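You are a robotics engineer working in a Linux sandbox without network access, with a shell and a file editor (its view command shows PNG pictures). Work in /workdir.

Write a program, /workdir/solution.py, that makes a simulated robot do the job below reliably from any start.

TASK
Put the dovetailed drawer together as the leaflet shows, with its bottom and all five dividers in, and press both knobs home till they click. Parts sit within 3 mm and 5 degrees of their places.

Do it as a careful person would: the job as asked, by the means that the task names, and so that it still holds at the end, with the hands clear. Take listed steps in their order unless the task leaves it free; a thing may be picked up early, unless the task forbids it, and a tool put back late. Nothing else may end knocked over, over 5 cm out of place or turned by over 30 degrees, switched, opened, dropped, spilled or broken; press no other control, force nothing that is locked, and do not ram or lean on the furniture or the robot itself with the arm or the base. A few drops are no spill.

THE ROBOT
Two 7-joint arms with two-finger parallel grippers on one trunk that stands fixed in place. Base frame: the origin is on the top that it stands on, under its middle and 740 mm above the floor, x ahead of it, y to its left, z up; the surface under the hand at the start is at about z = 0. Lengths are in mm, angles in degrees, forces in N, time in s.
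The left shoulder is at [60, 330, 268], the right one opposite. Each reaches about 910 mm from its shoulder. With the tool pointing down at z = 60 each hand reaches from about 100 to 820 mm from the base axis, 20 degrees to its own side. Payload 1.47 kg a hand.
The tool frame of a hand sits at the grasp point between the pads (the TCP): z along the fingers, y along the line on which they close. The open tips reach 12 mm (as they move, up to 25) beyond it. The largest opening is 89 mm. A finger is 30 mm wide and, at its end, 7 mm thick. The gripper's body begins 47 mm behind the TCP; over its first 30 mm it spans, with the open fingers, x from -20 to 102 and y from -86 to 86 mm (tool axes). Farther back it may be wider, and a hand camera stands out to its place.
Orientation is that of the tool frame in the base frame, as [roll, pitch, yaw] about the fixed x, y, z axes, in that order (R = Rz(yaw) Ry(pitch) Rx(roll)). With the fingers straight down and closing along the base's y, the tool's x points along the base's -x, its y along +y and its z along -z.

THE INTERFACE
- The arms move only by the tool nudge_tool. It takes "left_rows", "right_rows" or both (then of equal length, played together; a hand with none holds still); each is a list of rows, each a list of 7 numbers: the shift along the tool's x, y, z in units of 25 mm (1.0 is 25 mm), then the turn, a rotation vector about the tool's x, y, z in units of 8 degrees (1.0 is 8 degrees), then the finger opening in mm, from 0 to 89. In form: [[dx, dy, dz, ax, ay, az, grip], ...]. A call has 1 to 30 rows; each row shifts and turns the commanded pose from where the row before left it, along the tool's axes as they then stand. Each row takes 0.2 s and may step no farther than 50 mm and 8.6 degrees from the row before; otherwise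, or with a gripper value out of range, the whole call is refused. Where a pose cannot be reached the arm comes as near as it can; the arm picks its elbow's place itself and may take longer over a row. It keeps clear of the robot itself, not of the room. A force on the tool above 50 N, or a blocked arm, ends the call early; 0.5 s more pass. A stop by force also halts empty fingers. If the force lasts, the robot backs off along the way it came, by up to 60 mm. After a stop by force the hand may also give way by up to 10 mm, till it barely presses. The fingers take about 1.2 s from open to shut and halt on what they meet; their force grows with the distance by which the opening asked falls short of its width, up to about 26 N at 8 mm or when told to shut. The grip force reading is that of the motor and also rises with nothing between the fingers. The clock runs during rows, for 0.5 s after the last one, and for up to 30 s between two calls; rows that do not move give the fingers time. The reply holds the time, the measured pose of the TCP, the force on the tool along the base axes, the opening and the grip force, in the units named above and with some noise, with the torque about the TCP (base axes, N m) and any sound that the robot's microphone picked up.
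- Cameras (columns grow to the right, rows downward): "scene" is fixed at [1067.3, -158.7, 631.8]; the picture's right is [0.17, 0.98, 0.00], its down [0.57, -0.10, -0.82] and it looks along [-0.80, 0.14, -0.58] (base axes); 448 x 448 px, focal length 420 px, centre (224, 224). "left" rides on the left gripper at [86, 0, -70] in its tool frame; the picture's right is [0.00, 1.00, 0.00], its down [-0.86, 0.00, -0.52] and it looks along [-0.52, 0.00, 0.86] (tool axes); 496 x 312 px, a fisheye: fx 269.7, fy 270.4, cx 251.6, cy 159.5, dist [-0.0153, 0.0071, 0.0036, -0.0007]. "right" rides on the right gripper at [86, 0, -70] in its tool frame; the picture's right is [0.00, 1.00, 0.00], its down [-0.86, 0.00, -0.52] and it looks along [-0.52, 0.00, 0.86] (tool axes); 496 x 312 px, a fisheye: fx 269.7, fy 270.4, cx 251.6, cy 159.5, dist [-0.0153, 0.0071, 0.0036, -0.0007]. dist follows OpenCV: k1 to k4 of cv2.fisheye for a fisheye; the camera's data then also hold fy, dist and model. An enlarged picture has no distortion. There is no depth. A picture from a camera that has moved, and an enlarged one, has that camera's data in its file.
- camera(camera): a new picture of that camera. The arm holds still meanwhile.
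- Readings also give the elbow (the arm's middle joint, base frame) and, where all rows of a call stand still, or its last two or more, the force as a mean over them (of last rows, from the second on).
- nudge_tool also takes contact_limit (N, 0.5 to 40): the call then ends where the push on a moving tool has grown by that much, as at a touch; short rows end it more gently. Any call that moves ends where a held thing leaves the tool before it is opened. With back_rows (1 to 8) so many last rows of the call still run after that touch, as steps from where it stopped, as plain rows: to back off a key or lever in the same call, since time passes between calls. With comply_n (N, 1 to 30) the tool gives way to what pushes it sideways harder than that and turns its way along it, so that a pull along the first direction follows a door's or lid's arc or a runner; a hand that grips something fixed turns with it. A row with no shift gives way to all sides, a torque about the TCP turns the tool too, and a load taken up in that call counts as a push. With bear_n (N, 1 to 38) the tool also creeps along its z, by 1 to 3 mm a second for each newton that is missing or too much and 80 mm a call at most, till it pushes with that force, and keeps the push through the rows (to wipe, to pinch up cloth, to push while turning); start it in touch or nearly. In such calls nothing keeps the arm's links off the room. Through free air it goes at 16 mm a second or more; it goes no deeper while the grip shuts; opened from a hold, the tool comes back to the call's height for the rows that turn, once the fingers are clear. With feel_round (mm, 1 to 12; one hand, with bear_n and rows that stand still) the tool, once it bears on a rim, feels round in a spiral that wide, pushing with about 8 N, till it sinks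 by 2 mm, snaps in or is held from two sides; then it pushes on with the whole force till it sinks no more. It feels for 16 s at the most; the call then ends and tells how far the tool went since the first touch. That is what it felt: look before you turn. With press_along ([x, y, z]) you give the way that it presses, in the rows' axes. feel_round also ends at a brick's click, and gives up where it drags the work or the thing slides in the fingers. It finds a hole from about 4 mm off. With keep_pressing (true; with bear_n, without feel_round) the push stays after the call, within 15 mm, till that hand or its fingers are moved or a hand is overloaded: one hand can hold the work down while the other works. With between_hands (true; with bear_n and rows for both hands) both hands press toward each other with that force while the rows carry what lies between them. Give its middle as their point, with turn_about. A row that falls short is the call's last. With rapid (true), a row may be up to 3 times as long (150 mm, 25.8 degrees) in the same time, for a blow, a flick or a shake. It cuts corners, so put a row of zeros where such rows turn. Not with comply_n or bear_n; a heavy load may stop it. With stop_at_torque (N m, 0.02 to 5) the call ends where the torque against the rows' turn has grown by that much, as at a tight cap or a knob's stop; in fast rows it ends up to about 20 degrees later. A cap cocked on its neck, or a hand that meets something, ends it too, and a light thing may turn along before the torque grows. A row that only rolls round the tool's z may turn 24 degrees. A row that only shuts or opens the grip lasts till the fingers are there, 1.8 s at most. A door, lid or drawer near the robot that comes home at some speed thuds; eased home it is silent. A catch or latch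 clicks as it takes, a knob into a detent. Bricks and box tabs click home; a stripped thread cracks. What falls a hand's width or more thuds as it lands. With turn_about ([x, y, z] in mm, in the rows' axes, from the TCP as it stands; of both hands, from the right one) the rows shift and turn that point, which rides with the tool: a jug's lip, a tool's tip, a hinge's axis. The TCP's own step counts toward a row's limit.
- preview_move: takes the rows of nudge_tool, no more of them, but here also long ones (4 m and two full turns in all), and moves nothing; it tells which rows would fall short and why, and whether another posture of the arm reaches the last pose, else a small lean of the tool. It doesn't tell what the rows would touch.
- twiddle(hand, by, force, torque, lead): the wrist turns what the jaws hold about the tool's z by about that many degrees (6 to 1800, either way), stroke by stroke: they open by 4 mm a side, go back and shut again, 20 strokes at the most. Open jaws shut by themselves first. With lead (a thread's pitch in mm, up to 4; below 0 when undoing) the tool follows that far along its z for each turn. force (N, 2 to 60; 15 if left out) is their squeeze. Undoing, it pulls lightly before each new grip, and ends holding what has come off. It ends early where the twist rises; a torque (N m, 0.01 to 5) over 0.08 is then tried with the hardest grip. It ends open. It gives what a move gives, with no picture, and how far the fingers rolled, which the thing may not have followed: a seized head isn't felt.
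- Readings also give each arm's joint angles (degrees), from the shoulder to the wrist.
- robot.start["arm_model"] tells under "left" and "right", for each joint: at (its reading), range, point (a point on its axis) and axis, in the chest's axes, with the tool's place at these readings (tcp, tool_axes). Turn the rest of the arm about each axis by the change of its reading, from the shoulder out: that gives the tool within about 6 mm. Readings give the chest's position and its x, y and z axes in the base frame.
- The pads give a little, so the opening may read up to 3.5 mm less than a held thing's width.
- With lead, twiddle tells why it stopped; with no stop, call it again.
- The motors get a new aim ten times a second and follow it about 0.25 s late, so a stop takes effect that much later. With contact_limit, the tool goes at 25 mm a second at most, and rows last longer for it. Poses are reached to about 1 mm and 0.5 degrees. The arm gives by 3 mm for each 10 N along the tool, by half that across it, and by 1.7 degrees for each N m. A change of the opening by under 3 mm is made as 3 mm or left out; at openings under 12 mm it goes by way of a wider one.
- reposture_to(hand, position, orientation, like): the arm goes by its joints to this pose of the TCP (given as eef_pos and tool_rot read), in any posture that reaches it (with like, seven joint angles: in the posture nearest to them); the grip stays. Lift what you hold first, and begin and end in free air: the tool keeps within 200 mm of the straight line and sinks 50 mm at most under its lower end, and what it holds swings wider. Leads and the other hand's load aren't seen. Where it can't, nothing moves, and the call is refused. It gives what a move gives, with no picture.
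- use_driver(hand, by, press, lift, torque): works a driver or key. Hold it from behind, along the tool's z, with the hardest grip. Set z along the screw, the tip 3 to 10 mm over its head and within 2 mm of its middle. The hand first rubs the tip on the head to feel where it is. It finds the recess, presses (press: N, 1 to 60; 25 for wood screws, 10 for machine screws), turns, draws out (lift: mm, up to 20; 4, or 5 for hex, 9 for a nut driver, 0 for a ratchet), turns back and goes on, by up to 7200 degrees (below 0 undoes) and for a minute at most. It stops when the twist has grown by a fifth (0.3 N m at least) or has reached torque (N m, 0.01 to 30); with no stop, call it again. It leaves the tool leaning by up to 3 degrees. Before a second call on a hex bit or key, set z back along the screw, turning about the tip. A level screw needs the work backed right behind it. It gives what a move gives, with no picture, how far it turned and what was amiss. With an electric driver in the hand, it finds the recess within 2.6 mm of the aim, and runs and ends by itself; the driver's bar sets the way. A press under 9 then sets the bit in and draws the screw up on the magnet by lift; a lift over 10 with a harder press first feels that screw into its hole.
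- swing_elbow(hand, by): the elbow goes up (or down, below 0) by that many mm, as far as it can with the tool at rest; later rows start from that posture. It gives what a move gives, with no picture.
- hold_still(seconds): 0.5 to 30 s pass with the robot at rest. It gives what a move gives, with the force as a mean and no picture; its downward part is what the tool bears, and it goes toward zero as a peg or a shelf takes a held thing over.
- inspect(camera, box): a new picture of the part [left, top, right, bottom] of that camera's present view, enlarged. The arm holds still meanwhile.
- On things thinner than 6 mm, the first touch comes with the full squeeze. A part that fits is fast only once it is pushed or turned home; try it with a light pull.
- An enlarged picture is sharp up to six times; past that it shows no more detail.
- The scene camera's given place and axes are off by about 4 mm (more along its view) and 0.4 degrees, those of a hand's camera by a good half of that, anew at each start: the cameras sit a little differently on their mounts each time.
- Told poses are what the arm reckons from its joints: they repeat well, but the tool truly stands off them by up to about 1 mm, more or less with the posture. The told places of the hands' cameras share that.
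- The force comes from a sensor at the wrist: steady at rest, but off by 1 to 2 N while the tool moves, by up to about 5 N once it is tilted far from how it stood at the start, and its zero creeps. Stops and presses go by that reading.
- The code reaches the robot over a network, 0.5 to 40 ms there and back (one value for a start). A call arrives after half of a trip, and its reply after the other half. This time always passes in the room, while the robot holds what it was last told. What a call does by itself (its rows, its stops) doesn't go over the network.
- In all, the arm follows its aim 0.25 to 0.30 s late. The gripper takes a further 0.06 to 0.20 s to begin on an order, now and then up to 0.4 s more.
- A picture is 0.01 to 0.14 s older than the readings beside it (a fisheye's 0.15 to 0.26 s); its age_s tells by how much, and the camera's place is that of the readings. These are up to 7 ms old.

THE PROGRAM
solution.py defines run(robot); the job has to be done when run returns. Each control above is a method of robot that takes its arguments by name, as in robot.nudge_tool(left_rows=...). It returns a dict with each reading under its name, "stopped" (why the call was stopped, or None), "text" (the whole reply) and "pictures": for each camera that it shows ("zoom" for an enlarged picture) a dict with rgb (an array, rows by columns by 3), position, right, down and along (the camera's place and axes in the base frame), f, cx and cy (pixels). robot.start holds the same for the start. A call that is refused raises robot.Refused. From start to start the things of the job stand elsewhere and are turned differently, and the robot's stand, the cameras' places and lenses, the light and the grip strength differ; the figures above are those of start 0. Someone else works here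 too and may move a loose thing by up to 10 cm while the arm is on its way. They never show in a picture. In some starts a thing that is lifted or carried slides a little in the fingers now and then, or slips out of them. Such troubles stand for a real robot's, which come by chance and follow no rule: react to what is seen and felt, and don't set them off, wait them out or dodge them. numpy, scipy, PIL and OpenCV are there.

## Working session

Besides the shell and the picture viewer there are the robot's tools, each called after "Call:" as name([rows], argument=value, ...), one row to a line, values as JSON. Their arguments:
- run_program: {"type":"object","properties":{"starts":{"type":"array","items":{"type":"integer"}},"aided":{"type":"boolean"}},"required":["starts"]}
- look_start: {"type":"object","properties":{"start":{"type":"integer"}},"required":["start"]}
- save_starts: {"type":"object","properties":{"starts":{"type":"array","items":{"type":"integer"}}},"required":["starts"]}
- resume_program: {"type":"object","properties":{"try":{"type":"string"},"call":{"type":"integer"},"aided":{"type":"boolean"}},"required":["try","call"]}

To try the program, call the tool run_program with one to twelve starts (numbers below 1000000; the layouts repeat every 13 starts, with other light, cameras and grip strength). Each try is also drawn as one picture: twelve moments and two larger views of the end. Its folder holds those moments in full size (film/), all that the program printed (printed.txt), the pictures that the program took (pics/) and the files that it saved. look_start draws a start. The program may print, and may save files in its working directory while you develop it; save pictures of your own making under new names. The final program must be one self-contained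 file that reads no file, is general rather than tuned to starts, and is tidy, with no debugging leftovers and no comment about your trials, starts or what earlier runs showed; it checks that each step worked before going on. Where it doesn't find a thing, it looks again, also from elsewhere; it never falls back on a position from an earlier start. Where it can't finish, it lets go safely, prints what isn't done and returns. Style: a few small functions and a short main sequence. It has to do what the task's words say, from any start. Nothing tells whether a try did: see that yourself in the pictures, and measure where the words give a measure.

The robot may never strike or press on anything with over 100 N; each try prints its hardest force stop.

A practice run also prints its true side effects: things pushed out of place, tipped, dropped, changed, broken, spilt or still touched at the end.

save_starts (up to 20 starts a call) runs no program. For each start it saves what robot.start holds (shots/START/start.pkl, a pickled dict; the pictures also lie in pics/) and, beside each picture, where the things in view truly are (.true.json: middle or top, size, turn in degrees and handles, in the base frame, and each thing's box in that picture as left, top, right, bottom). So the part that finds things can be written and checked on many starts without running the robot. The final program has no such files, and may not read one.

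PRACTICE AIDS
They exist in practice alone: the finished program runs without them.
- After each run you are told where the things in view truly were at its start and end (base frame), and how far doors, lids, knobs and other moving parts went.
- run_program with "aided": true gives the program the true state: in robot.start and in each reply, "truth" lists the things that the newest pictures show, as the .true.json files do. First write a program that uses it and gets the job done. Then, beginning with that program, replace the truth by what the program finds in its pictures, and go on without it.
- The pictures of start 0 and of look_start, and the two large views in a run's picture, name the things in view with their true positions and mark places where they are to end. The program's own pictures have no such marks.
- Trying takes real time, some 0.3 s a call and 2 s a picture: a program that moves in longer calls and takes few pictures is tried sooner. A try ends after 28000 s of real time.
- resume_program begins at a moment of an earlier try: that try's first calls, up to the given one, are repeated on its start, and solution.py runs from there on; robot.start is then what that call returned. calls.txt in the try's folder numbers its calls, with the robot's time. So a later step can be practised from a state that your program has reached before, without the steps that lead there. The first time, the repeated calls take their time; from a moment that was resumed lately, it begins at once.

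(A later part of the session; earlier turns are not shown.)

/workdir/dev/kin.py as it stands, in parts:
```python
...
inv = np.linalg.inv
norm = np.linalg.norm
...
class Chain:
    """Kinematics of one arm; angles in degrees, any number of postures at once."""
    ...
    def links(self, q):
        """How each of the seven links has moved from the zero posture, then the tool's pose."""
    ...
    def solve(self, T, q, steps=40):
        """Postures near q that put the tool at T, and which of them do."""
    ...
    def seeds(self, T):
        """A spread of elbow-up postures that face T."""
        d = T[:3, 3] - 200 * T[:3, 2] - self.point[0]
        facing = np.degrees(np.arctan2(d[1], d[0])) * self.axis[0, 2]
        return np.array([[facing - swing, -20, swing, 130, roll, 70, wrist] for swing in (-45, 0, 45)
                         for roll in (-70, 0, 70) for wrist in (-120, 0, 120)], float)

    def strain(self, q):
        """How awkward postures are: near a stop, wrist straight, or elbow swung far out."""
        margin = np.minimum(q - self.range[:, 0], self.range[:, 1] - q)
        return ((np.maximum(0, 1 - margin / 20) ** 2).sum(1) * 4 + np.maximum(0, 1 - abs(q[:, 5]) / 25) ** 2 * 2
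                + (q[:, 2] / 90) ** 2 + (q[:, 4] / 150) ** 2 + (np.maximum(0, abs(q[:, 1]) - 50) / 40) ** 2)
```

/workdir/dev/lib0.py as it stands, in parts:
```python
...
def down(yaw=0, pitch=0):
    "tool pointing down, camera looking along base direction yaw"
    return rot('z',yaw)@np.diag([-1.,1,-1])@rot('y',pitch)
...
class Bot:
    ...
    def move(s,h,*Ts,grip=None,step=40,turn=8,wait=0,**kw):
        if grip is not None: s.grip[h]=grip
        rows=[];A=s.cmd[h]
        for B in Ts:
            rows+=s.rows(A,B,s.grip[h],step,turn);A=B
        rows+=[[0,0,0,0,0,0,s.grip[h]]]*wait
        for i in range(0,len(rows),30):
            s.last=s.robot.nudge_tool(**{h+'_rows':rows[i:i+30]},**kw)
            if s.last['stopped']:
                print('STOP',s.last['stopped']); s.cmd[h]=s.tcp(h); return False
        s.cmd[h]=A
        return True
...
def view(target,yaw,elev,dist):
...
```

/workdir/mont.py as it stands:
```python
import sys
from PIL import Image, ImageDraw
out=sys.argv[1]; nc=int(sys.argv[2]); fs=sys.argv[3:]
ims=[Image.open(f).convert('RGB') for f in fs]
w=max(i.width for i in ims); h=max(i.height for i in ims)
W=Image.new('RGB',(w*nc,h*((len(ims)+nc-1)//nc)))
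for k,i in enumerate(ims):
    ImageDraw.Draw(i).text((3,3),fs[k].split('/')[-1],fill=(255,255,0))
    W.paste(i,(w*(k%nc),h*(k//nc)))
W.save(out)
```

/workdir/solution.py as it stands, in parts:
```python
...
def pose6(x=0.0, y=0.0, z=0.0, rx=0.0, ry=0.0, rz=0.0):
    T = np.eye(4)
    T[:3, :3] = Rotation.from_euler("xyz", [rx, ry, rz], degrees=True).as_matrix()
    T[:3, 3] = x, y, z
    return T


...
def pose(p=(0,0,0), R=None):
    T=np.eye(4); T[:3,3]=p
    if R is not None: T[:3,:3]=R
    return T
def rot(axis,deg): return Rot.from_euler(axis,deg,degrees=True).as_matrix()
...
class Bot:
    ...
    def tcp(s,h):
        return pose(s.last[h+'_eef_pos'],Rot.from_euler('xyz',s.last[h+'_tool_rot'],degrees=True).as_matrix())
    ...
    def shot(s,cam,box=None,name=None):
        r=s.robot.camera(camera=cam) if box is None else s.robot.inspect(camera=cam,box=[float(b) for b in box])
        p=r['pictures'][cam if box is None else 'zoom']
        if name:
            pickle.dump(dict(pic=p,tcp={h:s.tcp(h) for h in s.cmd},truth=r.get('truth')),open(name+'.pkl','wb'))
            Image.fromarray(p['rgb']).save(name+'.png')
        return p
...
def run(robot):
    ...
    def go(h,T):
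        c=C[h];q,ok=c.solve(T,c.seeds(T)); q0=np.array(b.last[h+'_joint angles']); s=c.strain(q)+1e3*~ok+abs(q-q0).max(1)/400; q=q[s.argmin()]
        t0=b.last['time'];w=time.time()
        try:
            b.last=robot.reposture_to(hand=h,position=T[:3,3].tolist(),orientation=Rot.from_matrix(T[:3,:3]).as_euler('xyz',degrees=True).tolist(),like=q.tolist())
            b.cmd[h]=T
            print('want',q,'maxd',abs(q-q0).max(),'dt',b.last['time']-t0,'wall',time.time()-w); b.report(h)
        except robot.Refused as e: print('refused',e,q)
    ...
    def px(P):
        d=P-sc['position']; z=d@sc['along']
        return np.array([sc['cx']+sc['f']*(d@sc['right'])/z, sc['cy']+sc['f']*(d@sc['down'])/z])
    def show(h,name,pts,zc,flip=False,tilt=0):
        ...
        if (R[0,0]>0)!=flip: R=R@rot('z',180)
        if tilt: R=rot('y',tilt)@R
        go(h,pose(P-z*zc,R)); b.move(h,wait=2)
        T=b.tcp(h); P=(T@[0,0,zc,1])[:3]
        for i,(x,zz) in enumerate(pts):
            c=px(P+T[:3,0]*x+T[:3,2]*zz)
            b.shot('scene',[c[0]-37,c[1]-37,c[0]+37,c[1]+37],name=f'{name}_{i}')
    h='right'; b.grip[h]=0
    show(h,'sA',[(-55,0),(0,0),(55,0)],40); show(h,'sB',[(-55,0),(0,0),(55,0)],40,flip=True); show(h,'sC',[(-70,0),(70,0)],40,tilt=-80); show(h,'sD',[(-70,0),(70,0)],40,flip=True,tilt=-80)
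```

View /workdir/pics/m.png

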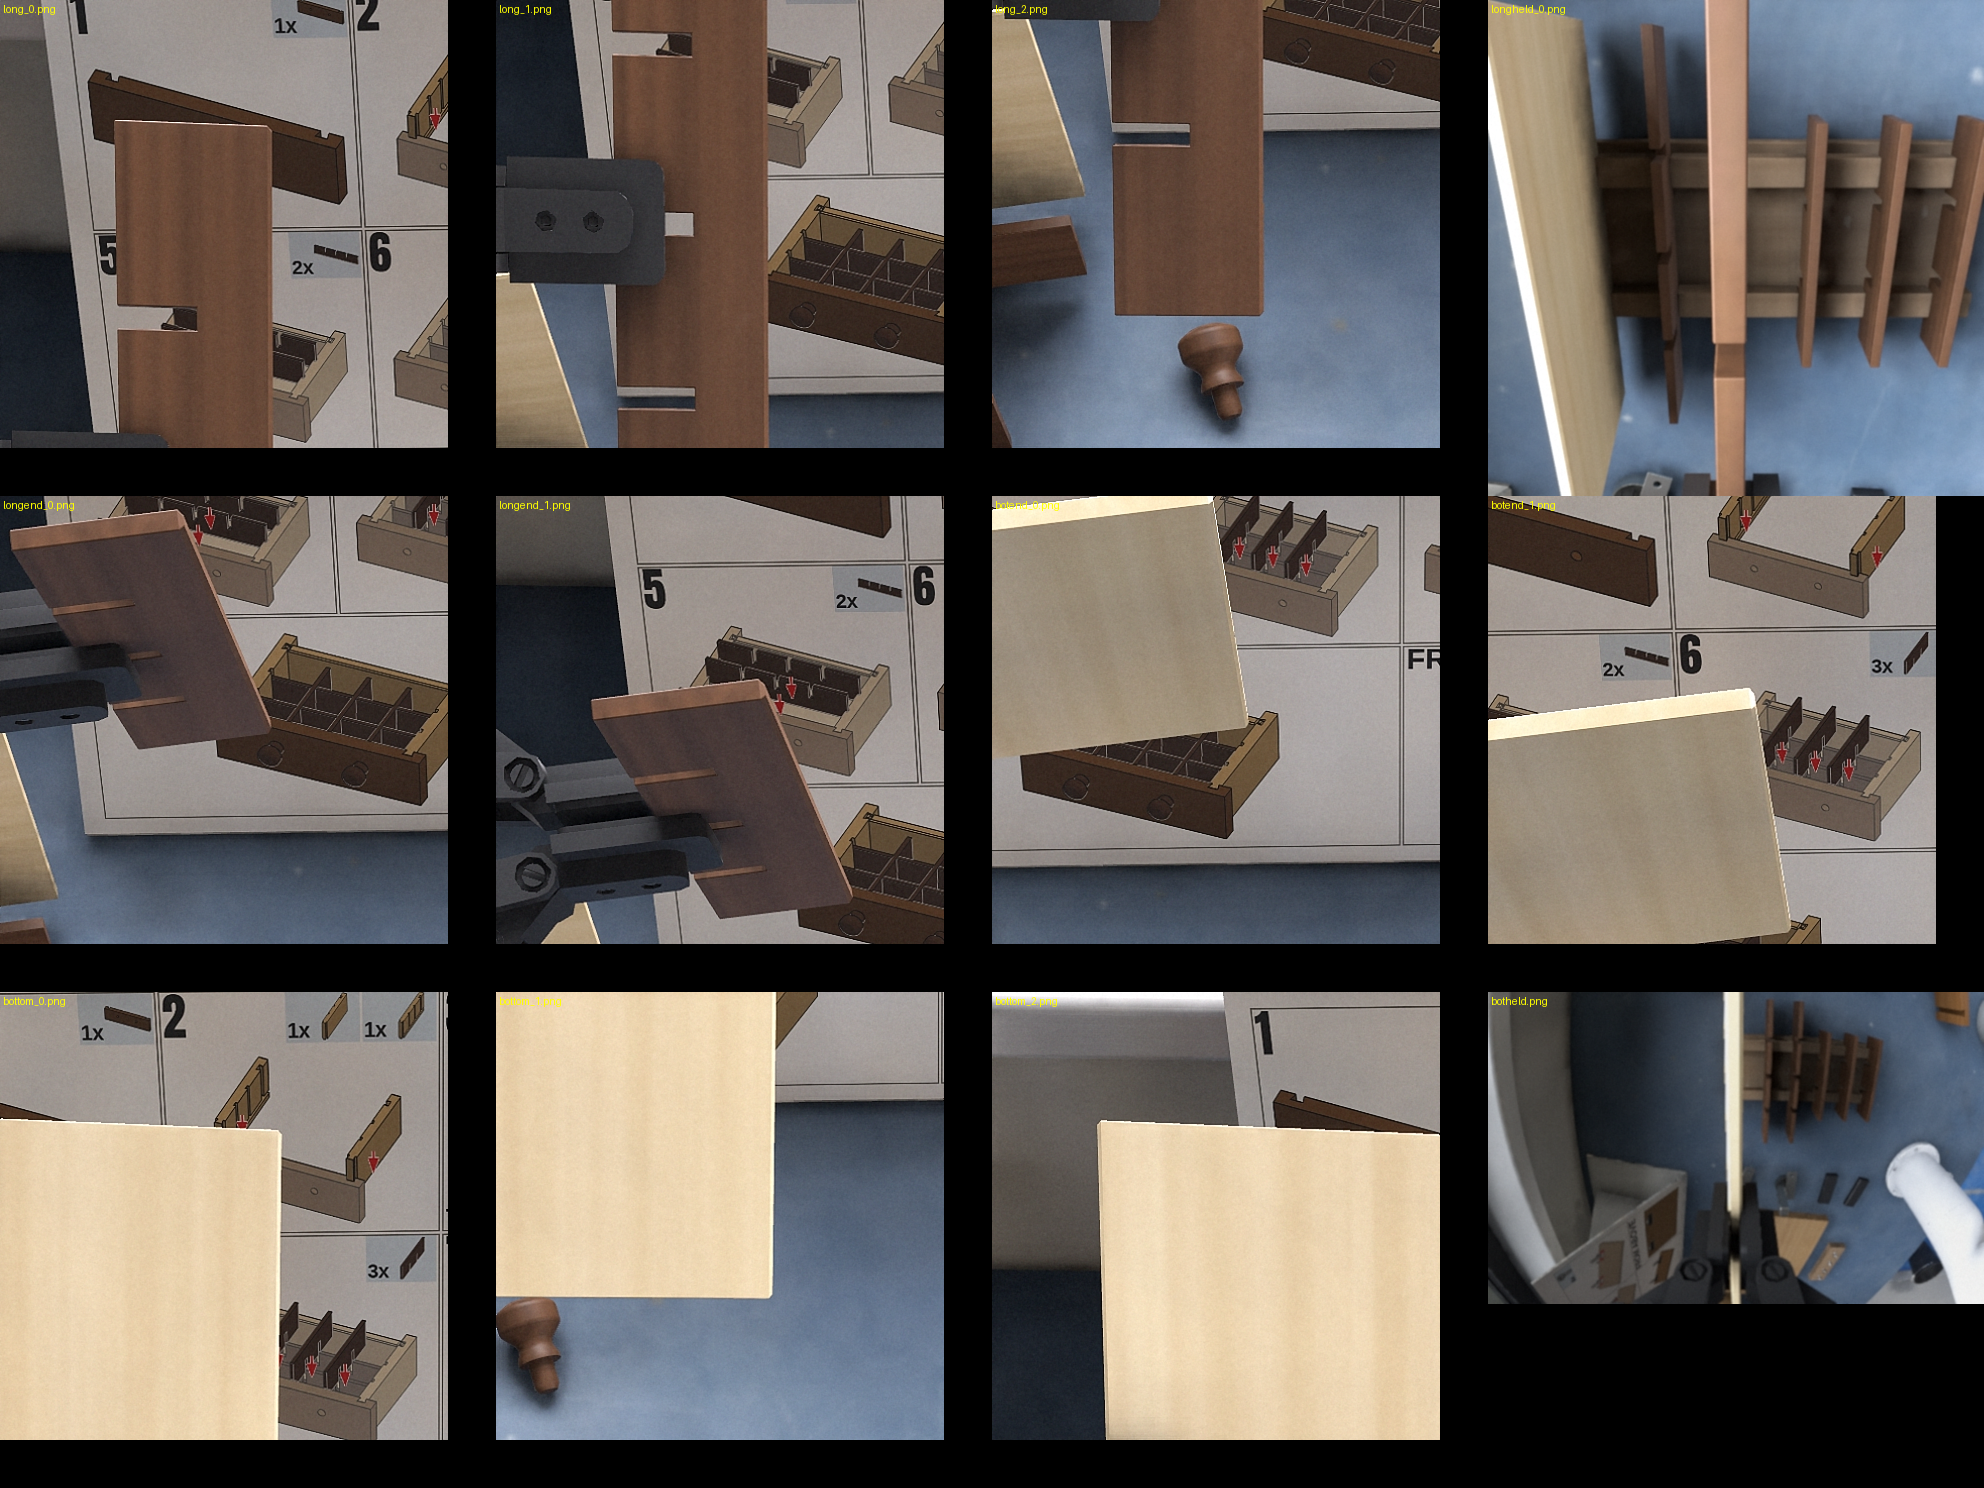

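```bash
cd /workdir; python3 - <<'EOF'
s=open('solution.py').read()
j=s.index("    show(h,'sA'")
s=s[:j]+'''    show(h,'sA',[],40)
    print(robot.preview_move(right_rows=[[0,0,0,0,0,-1,0]]*23)['text'][-700:])
    print(robot.preview_move(right_rows=[[0,0,0,0,0,1,0]]*23)['text'][-700:])
    for k in range(4):
        go(h,b.cmd[h]@pose([0,0,0],rot('z',-45)))
    T=b.tcp(h); P=(T@[0,0,40,1])[:3]
    for i,x in enumerate((-55,0,55)):
        c=px(P+T[:3,0]*x); b.shot('scene',[c[0]-37,c[1]-37,c[0]+37,c[1]+37],name=f'sB_{i}')
    go(h,b.cmd[h]@pose([0,0,0],rot('z',90)))
    T=b.tcp(h); P=(T@[0,0,40,1])[:3]
    c=px(P); b.shot('scene',[c[0]-37,c[1]-37,c[0]+37,c[1]+37],name=f'sD_0')
'''
open('solution.py','w').write(s)
EOF
```

```text
(no output)
```

Call:
resume_program(try="010_start9", call=46, aided=true)

```text
start 9: the program ran to its end; ended at 85 s after 14 calls; force stops 0; side effects: dr side right is still touched; dr bottom is still touched; picture: runs/012_start9/film.png
truly, at the start (base frame, mm): oak drawer front middle [179.0, -53.0, 31.0], turned -67.0 degrees; left drawer side middle [314.0, -213.0, 31.0], turned -78.0 degrees; right drawer side middle [368.0, -271.0, 31.0], turned -85.0 degrees; drawer back middle [330.0, -378.0, 25.0], turned 6.0 degrees; plywood drawer bottom middle [426.0, 214.0, 84.0], turned -80.0 degrees; long divider middle [358.0, 202.0, 32.0], turned -80.0 degrees; long divider middle [393.0, 208.0, 32.0], turned -80.0 degrees; short divider middle [252.0, 183.0, 32.0], turned -80.0 degrees; short divider middle [287.0, 189.0, 32.0], turned -80.0 degrees; short divider middle [322.0, 196.0, 32.0], turned -80.0 degrees; walnut knob middle [275.0, 30.0, 10.0], turned -97.0 degrees; walnut knob middle [365.0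, 60.0, 10.0], turned -161.0 degrees; dovetailed drawer leaflet middle [581.0, -94.0, 133.0], turned -88.0 degrees; divider rack middle [340.0, 199.0, 13.0], turned -80.0 degrees; cup hinge middle [395.0, 397.0, 38.0], turned -99.0 degrees; knob block middle [185.0, -270.0, 8.0], turned -90.0 degrees
truly, at the end (base frame, mm): oak drawer front middle [179.0, -53.0, 31.0], turned -67.0 degrees; left drawer side middle [314.0, -213.0, 31.0], turned -78.0 degrees; right drawer side middle [300.0, 19.0, 381.0], turned 0.0 degrees; drawer back middle [330.0, -378.0, 25.0], turned 6.0 degrees; plywood drawer bottom middle [329.0, 330.0, 254.0], turned -180.0 degrees; long divider middle [358.0, 202.0, 32.0], turned -80.0 degrees; long divider middle [393.0, 208.0, 32.0], turned -80.0 degrees; short divider middle [251.0, 183.0, 32.0], turned -80.0 degrees; short divider middle [286.0, 189.0, 32.0], turned -80.0 degrees; short divider middle [322.0, 195.0, 32.0], turned -80.0 degrees; walnut knob middle [275.0, 30.0, 10.0], turned -97.0 degrees; walnut knob middle [365.0, 60.0, 10.0], turned -161.0 degrees; cup hinge middle [315.0, 397.0, 38.0], turned -78.0 degrees; cup hinge middle [395.0, 397.0, 38.0], turned -99.0 degrees; hinge cover middle [232.0, 397.0, 5.0], turned -84.0 degrees; divider rack middle [339.0, 199.0, 13.0], turned -80.0 degrees
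t', 'time', 'left_eef_pos', 'left_tool_rot', 'left_ft_force', 'left_ft_torque', 'left_opening', 'left_finger_force', 'left_joint angles', 'left_elbow', 'right_eef_pos', 'right_tool_rot', 'right_ft_force', 'right_ft_torque', 'right_opening', 'right_finger_force', 'right_joint angles', 'right_elbow', "right joints allow a turn about the tool's z of", 'chest position', 'chest axes', 'truth', 'pictures', 'arm_model'])
want [ 26.51 -31.1   -9.71 158.82  99.76  80.51 104.54] maxd 260.7388636512578 dt 7.0 wall 7.833874225616455
 right t 74.7 pos [303.8 -19.3 375.1] err [ 0.6   0.31 -0.32] [-0.15  0.2   0.36] F [0.2, 0.1, -0.9] M [0.04, -0.01, -0.01] open 13.9 27.7 q [26.7, -30.7, -9.9, 158.5, 99.5, 80.7, 104.8]
every row is in reach
right hand would fall short: row 10, 11, 12, 13, 14, 15, 16, 17, 18, 19, 20, 21, 22, 23 (row 10: joint 7 at its end (1 is at the shoulder); short by 0.0 mm and 7.0 degrees; another posture of the arm reaches the last pose)
want [ 23.15 -30.85  -6.83 158.86 100.35  82.12  59.78] maxd 45.11670784637585 dt 1.7000000000000028 wall 1.6628658771514893
 right t 77.3 pos [303.1 -19.6 375.5] err [-0.1   0.01  0.08] [-0.    0.16  0.12] F [-0.2, 0.1, -0.7] M [0.04, 0.0, -0.06] open 13.9 28.0 q [23.4, -31.1, -7.0, 158.9, 100.2, 81.8, 60.1]
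want [ 24.95 -30.96  -8.38 158.82 100.03  81.26  14.66] maxd 45.442656459674076 dt 1.7000000000000028 wall 1.4975028038024902
 right t 79.0 pos [303.4 -19.8 374.9] err [ 0.2  -0.19 -0.52] [ 0.02 -0.24  0.18] F [-0.3, 0.1, -0.4] M [0.0, 0.0, -0.06] open 13.9 28.1 q [24.5, -30.6, -8.2, 158.8, 100.1, 81.8, 14.5]
want [ 22.08 -30.8   -5.92 158.87 100.53  82.62 -30.11] maxd 44.6125158718321 dt 1.5999999999999943 wall 1.5207762718200684
 right t 80.6 pos [303.6 -19.8 375.9] err [ 0.4  -0.19  0.48] [-0.14  0.13 -0.16] F [-0.1, 0.6, -0.3] M [-0.01, -0.01, -0.04] open 13.9 28.2 q [22.7, -31.0, -6.4, 158.8, 100.3, 82.1, -30.1]
want [ 22.44 -30.84  -6.22 158.87 100.47  82.45 -75.13] maxd 45.02638320075764 dt 1.7000000000000028 wall 1.683748722076416
 right t 82.3 pos [303.4 -19.6 375.4] err [ 0.2   0.01 -0.02] [-0.21 -0.16  0.05] F [-0.2, 0.5, -0.7] M [0.04, 0.0, -0.04] open 13.9 28.4 q [20.9, -30.8, -4.9, 158.8, 100.5, 83.0, -74.8]
want [ 24.95 -30.96  -8.38 158.82 100.03  81.26  14.66] maxd 89.4573435403259 dt 3.0 wall 2.717301368713379
 right t 85.3 pos [303.4 -19.6 376.2] err [0.2  0.01 0.78] [-0.1   0.08  0.01] F [-0.2, 0.0, -0.3] M [-0.02, -0.01, -0.06] open 13.9 28.1 q [24.5, -31.1, -8.0, 158.8, 100.0, 81.3, 14.9]
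```

```bash
cd /workdir; cat runs/012_start9/printed.txt | cut -c1-400; python3 mont.py pics/m.png 4 runs/011_start9/sA_*.png runs/011_start9/sC_0.png runs/012_start9/sB*.png runs/012_start9/sD*.png
```

```text
dict_keys(['stopped', 'text', 'time', 'left_eef_pos', 'left_tool_rot', 'left_ft_force', 'left_ft_torque', 'left_opening', 'left_finger_force', 'left_joint angles', 'left_elbow', 'right_eef_pos', 'right_tool_rot', 'right_ft_force', 'right_ft_torque', 'right_opening', 'right_finger_force', 'right_joint angles', 'right_elbow', "right joints allow a turn about the tool's z of", 'chest position', 'ches
want [ 26.51 -31.1   -9.71 158.82  99.76  80.51 104.54] maxd 260.7388636512578 dt 7.0 wall 7.833874225616455
 right t 74.7 pos [303.8 -19.3 375.1] err [ 0.6   0.31 -0.32] [-0.15  0.2   0.36] F [0.2, 0.1, -0.9] M [0.04, -0.01, -0.01] open 13.9 27.7 q [26.7, -30.7, -9.9, 158.5, 99.5, 80.7, 104.8]
every row is in reach
right hand would fall short: row 10, 11, 12, 13, 14, 15, 16, 17, 18, 19, 20, 21, 22, 23 (row 10: joint 7 at its end (1 is at the shoulder); short by 0.0 mm and 7.0 degrees; another posture of the arm reaches the last pose)
want [ 23.15 -30.85  -6.83 158.86 100.35  82.12  59.78] maxd 45.11670784637585 dt 1.7000000000000028 wall 1.6628658771514893
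 right t 77.3 pos [303.1 -19.6 375.5] err [-0.1   0.01  0.08] [-0.    0.16  0.12] F [-0.2, 0.1, -0.7] M [0.04, 0.0, -0.06] open 13.9 28.0 q [23.4, -31.1, -7.0, 158.9, 100.2, 81.8, 60.1]
want [ 24.95 -30.96  -8.38 158.82 100.03  81.26  14.66] maxd 45.442656459674076 dt 1.7000000000000028 wall 1.4975028038024902
 right t 79.0 pos [303.4 -19.8 374.9] err [ 0.2  -0.19 -0.52] [ 0.02 -0.24  0.18] F [-0.3, 0.1, -0.4] M [0.0, 0.0, -0.06] open 13.9 28.1 q [24.5, -30.6, -8.2, 158.8, 100.1, 81.8, 14.5]
want [ 22.08 -30.8   -5.92 158.87 100.53  82.62 -30.11] maxd 44.6125158718321 dt 1.5999999999999943 wall 1.5207762718200684
 right t 80.6 pos [303.6 -19.8 375.9] err [ 0.4  -0.19  0.48] [-0.14  0.13 -0.16] F [-0.1, 0.6, -0.3] M [-0.01, -0.01, -0.04] open 13.9 28.2 q [22.7, -31.0, -6.4, 158.8, 100.3, 82.1, -30.1]
want [ 22.44 -30.84  -6.22 158.87 100.47  82.45 -75.13] maxd 45.02638320075764 dt 1.7000000000000028 wall 1.683748722076416
 right t 82.3 pos [303.4 -19.6 375.4] err [ 0.2   0.01 -0.02] [-0.21 -0.16  0.05] F [-0.2, 0.5, -0.7] M [0.04, 0.0, -0.04] open 13.9 28.4 q [20.9, -30.8, -4.9, 158.8, 100.5, 83.0, -74.8]
want [ 24.95 -30.96  -8.38 158.82 100.03  81.26  14.66] maxd 89.4573435403259 dt 3.0 wall 2.717301368713379
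 right t 85.3 pos [303.4 -19.6 376.2] err [0.2  0.01 0.78] [-0.1   0.08  0.01] F [-0.2, 0.0, -0.3] M [-0.02, -0.01, -0.06] open 13.9 28.1 q [24.5, -31.1, -8.0, 158.8, 100.0, 81.3, 14.9]
```

View /workdir/pics/m.png

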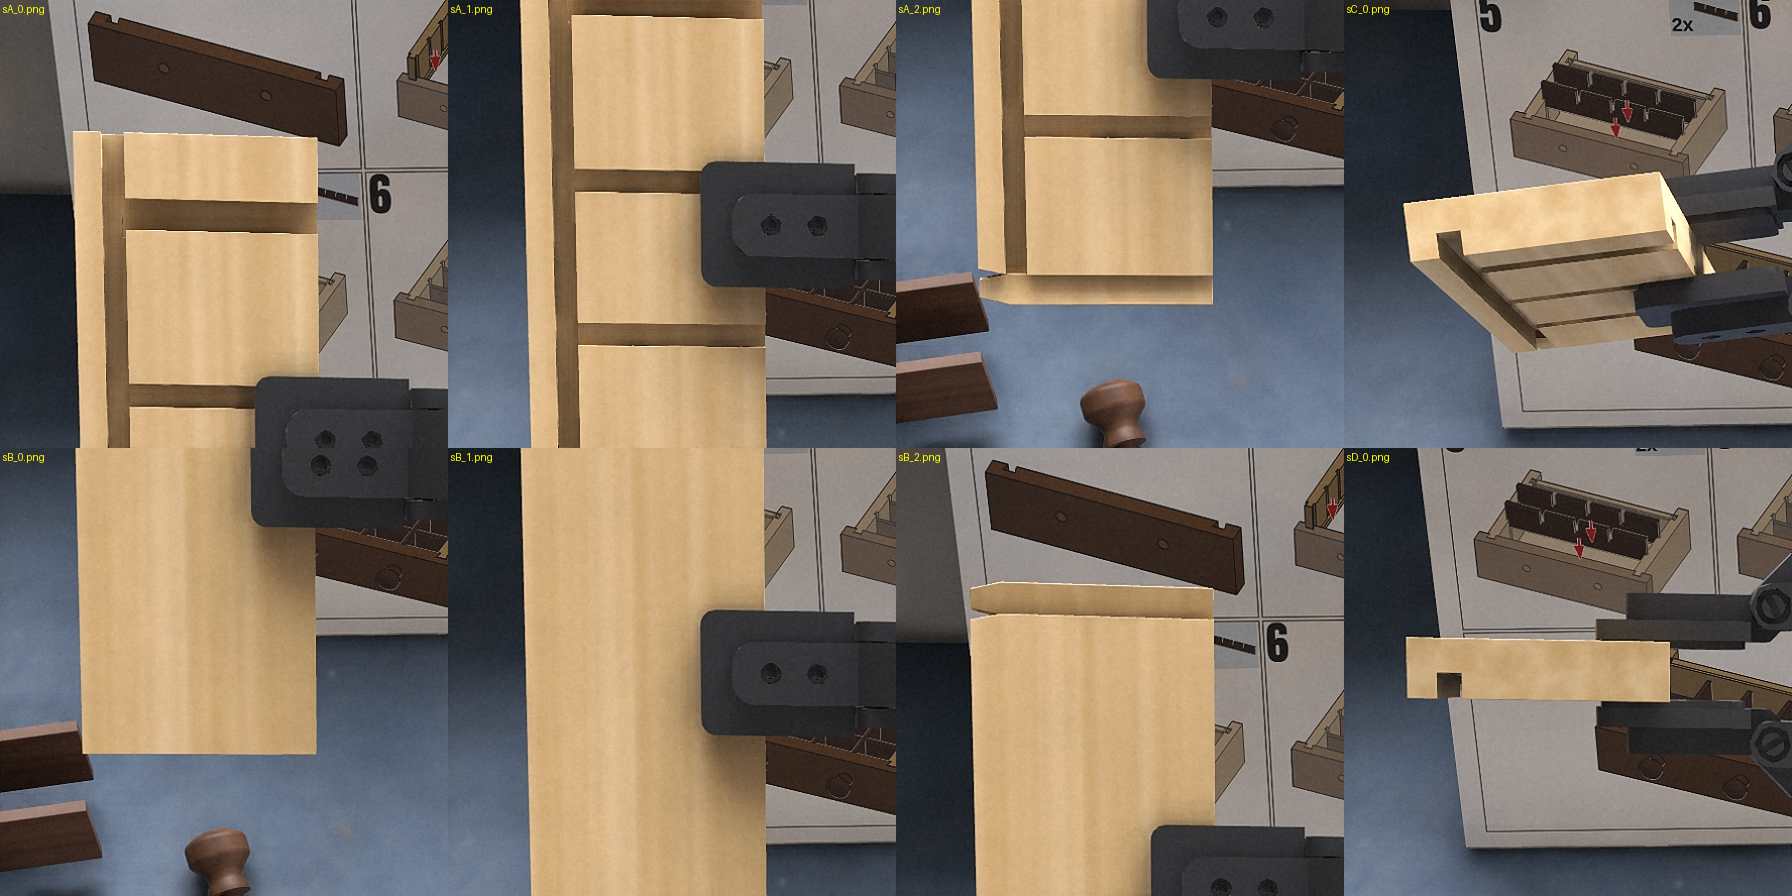

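```bash
cd /workdir; cat > dev/e8.py <<'EOF'
import time
def run(robot):
    b=Bot(robot); r=robot.start
    C={h:Chain(r['arm_model'][h],np.array(r['chest position'])) for h in('left','right')}
    known={}
    def note(rr):
        for t in rr.get('truth') or []:
            if 'divider' in t['name'] and 'rack' not in t['name'] or 'knob' in t['name'] and 'block' not in t['name'] or 'hinge' in t['name']: continue
            o=known.get(t['name'])
            if o and np.linalg.norm(np.subtract(o['centre'],t['centre']))>4 and t['name']!=b.held: print('MOVED',t['name'],o['centre'],o['yaw'],'->',t['centre'],t['yaw'],t['tilt'],'t',rr['time'])
            known[t['name']]=t
    b.held=None; note(r)
    def best(h,T):
        c=C[h];q,ok=c.solve(T,c.seeds(T)); q0=np.array(b.last[h+'_joint angles']); s=c.strain(q)+1e3*~ok+abs(q-q0).max(1)/300; return q[s.argmin()],s.min()
    def go(h,T):
        q,s=best(h,T); q0=np.array(b.last[h+'_joint angles']); n=int(abs(q-q0).max()//90)+1
        for k in range(1,n+1):
            qq=q0+(q-q0)*k/n; P=C[h].links(qq[None])[0,7]
            try:
                b.last=robot.reposture_to(hand=h,position=P[:3,3].tolist(),orientation=Rot.from_matrix(P[:3,:3]).as_euler('xyz',degrees=True).tolist(),like=qq.tolist())
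                b.cmd[h]=P
                if b.last['stopped']: print('STOPPED',b.last['stopped']); b.cmd[h]=b.tcp(h); return False
            except robot.Refused as e: print('refused',h,e,qq); return False
        return True
    def look(h,name):
        b.last=robot.hold_still(seconds=0.5); rr=robot.camera(camera=h); note(rr)
        pickle.dump({k:v for k,v in rr.items()},open(name+'.pkl','wb')); return rr
    f=known['oak drawer front']; rack=known.get('divider rack') or known['plywood drawer bottom']
    cen=lambda *n: np.mean([known[k]['centre'] for k in n],0)
    park={'left':pose([230,420,380],down(30)),'right':pose([230,-420,380],down(-30))}
    if f['centre'][1]>200: park['left']=pose([330,430,400],down(0)); park['right']=pose([330,-330,380],down(0))
    pickle.dump(r,open('v_start.pkl','wb'))
    spots={'left':[cen('plywood drawer bottom','short divider' if 0 else 'oak drawer front'),np.array(rack['centre'])],'right':[cen('oak drawer front','left drawer side'),cen('drawer back','left drawer side','right drawer side')]}
    if f['centre'][1]>200: spots={'left':[spots['right'][1],spots['right'][0],np.array([200,200,0])],'right':[np.array([250,130,0]),np.array([350,250,0])]}
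    go('right',park['right'])
    for h in('left','right'):
        for i,p in enumerate(spots[h]):
            yaw=np.degrees(np.arctan2(p[1]-(330 if h=='left' else -330),p[0]-60)); yaw=np.clip(yaw,-50,50)*0.6
            go(h,view([p[0],p[1],0],yaw,88,420)); look(h,f'v_{h}{i}')
        go(h,park[h])
    h='right' if f['centre'][1]<200 else 'left'
    for name,dy,z in(('left drawer side',90,66),('drawer back',0,54),('right drawer side',90,66)):
        t=known[name]; c=t['centre']; yaw=t['yaw']+dy
        if name=='drawer back': yaw=min((yaw,yaw+180),key=lambda y:best(h,pose([c[0],c[1],170],down(y)))[1])
        go(h,pose([c[0],c[1],300],down(yaw))); b.move(h,pose([c[0],c[1],190],down(yaw)),grip=34,wait=2); look(h,'h_'+name[:5].strip())
        t=known[name]; c=t['centre']; yaw=yaw+((t['yaw']+dy-yaw+90)%180-90)
        b.move(h,pose([c[0],c[1],190],down(yaw)),pose([c[0],c[1],z],down(yaw)),wait=1); b.move(h,grip=0,wait=2); b.held=name
        ok=b.move(h,pose([c[0],c[1],190],down(yaw)))
        def inhand(tag):
            rr=look(h,'g_'+name[:5].strip()+tag); t=known[name]
            print(name,tag,'in hand',(inv(b.tcp(h))@[*t['centre'],1])[:3].round(0),'tilt',t['tilt'],'open',b.last[h+'_opening'],b.last[h+'_finger_force'])
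        inhand('0')
        m=np.array(f['centre'])
        ok=ok and b.move(h,pose([(c[0]+m[0])/2,(c[1]+m[1])/2,190],down(yaw+20)),pose([c[0],c[1],190],down(yaw)))
        inhand('1')
        if ok: b.move(h,pose([c[0],c[1],z+10],down(yaw))); b.move(h,pose([c[0],c[1],z-2],down(yaw)),step=4,contact_limit=4)
        b.move(h,grip=34,wait=2); b.move(h,pose([c[0],c[1],190],down(yaw))); look(h,'x'); b.held=None
    note(robot.camera(camera='scene'))
EOF
python3 - <<'EOF'
import re
k=re.sub(r'\bpose\(','pose6(',open('/workdir/dev/kin.py').read())
open('/workdir/solution.py','w').write(k+open('/workdir/dev/lib0.py').read().replace("print('STOP',s.last['stopped'])","(0 if 'as was asked' in s.last['stopped'] else print('STOP',s.last['stopped']))")+open('/workdir/dev/e8.py').read())
EOF
```

```text
(no output)
```

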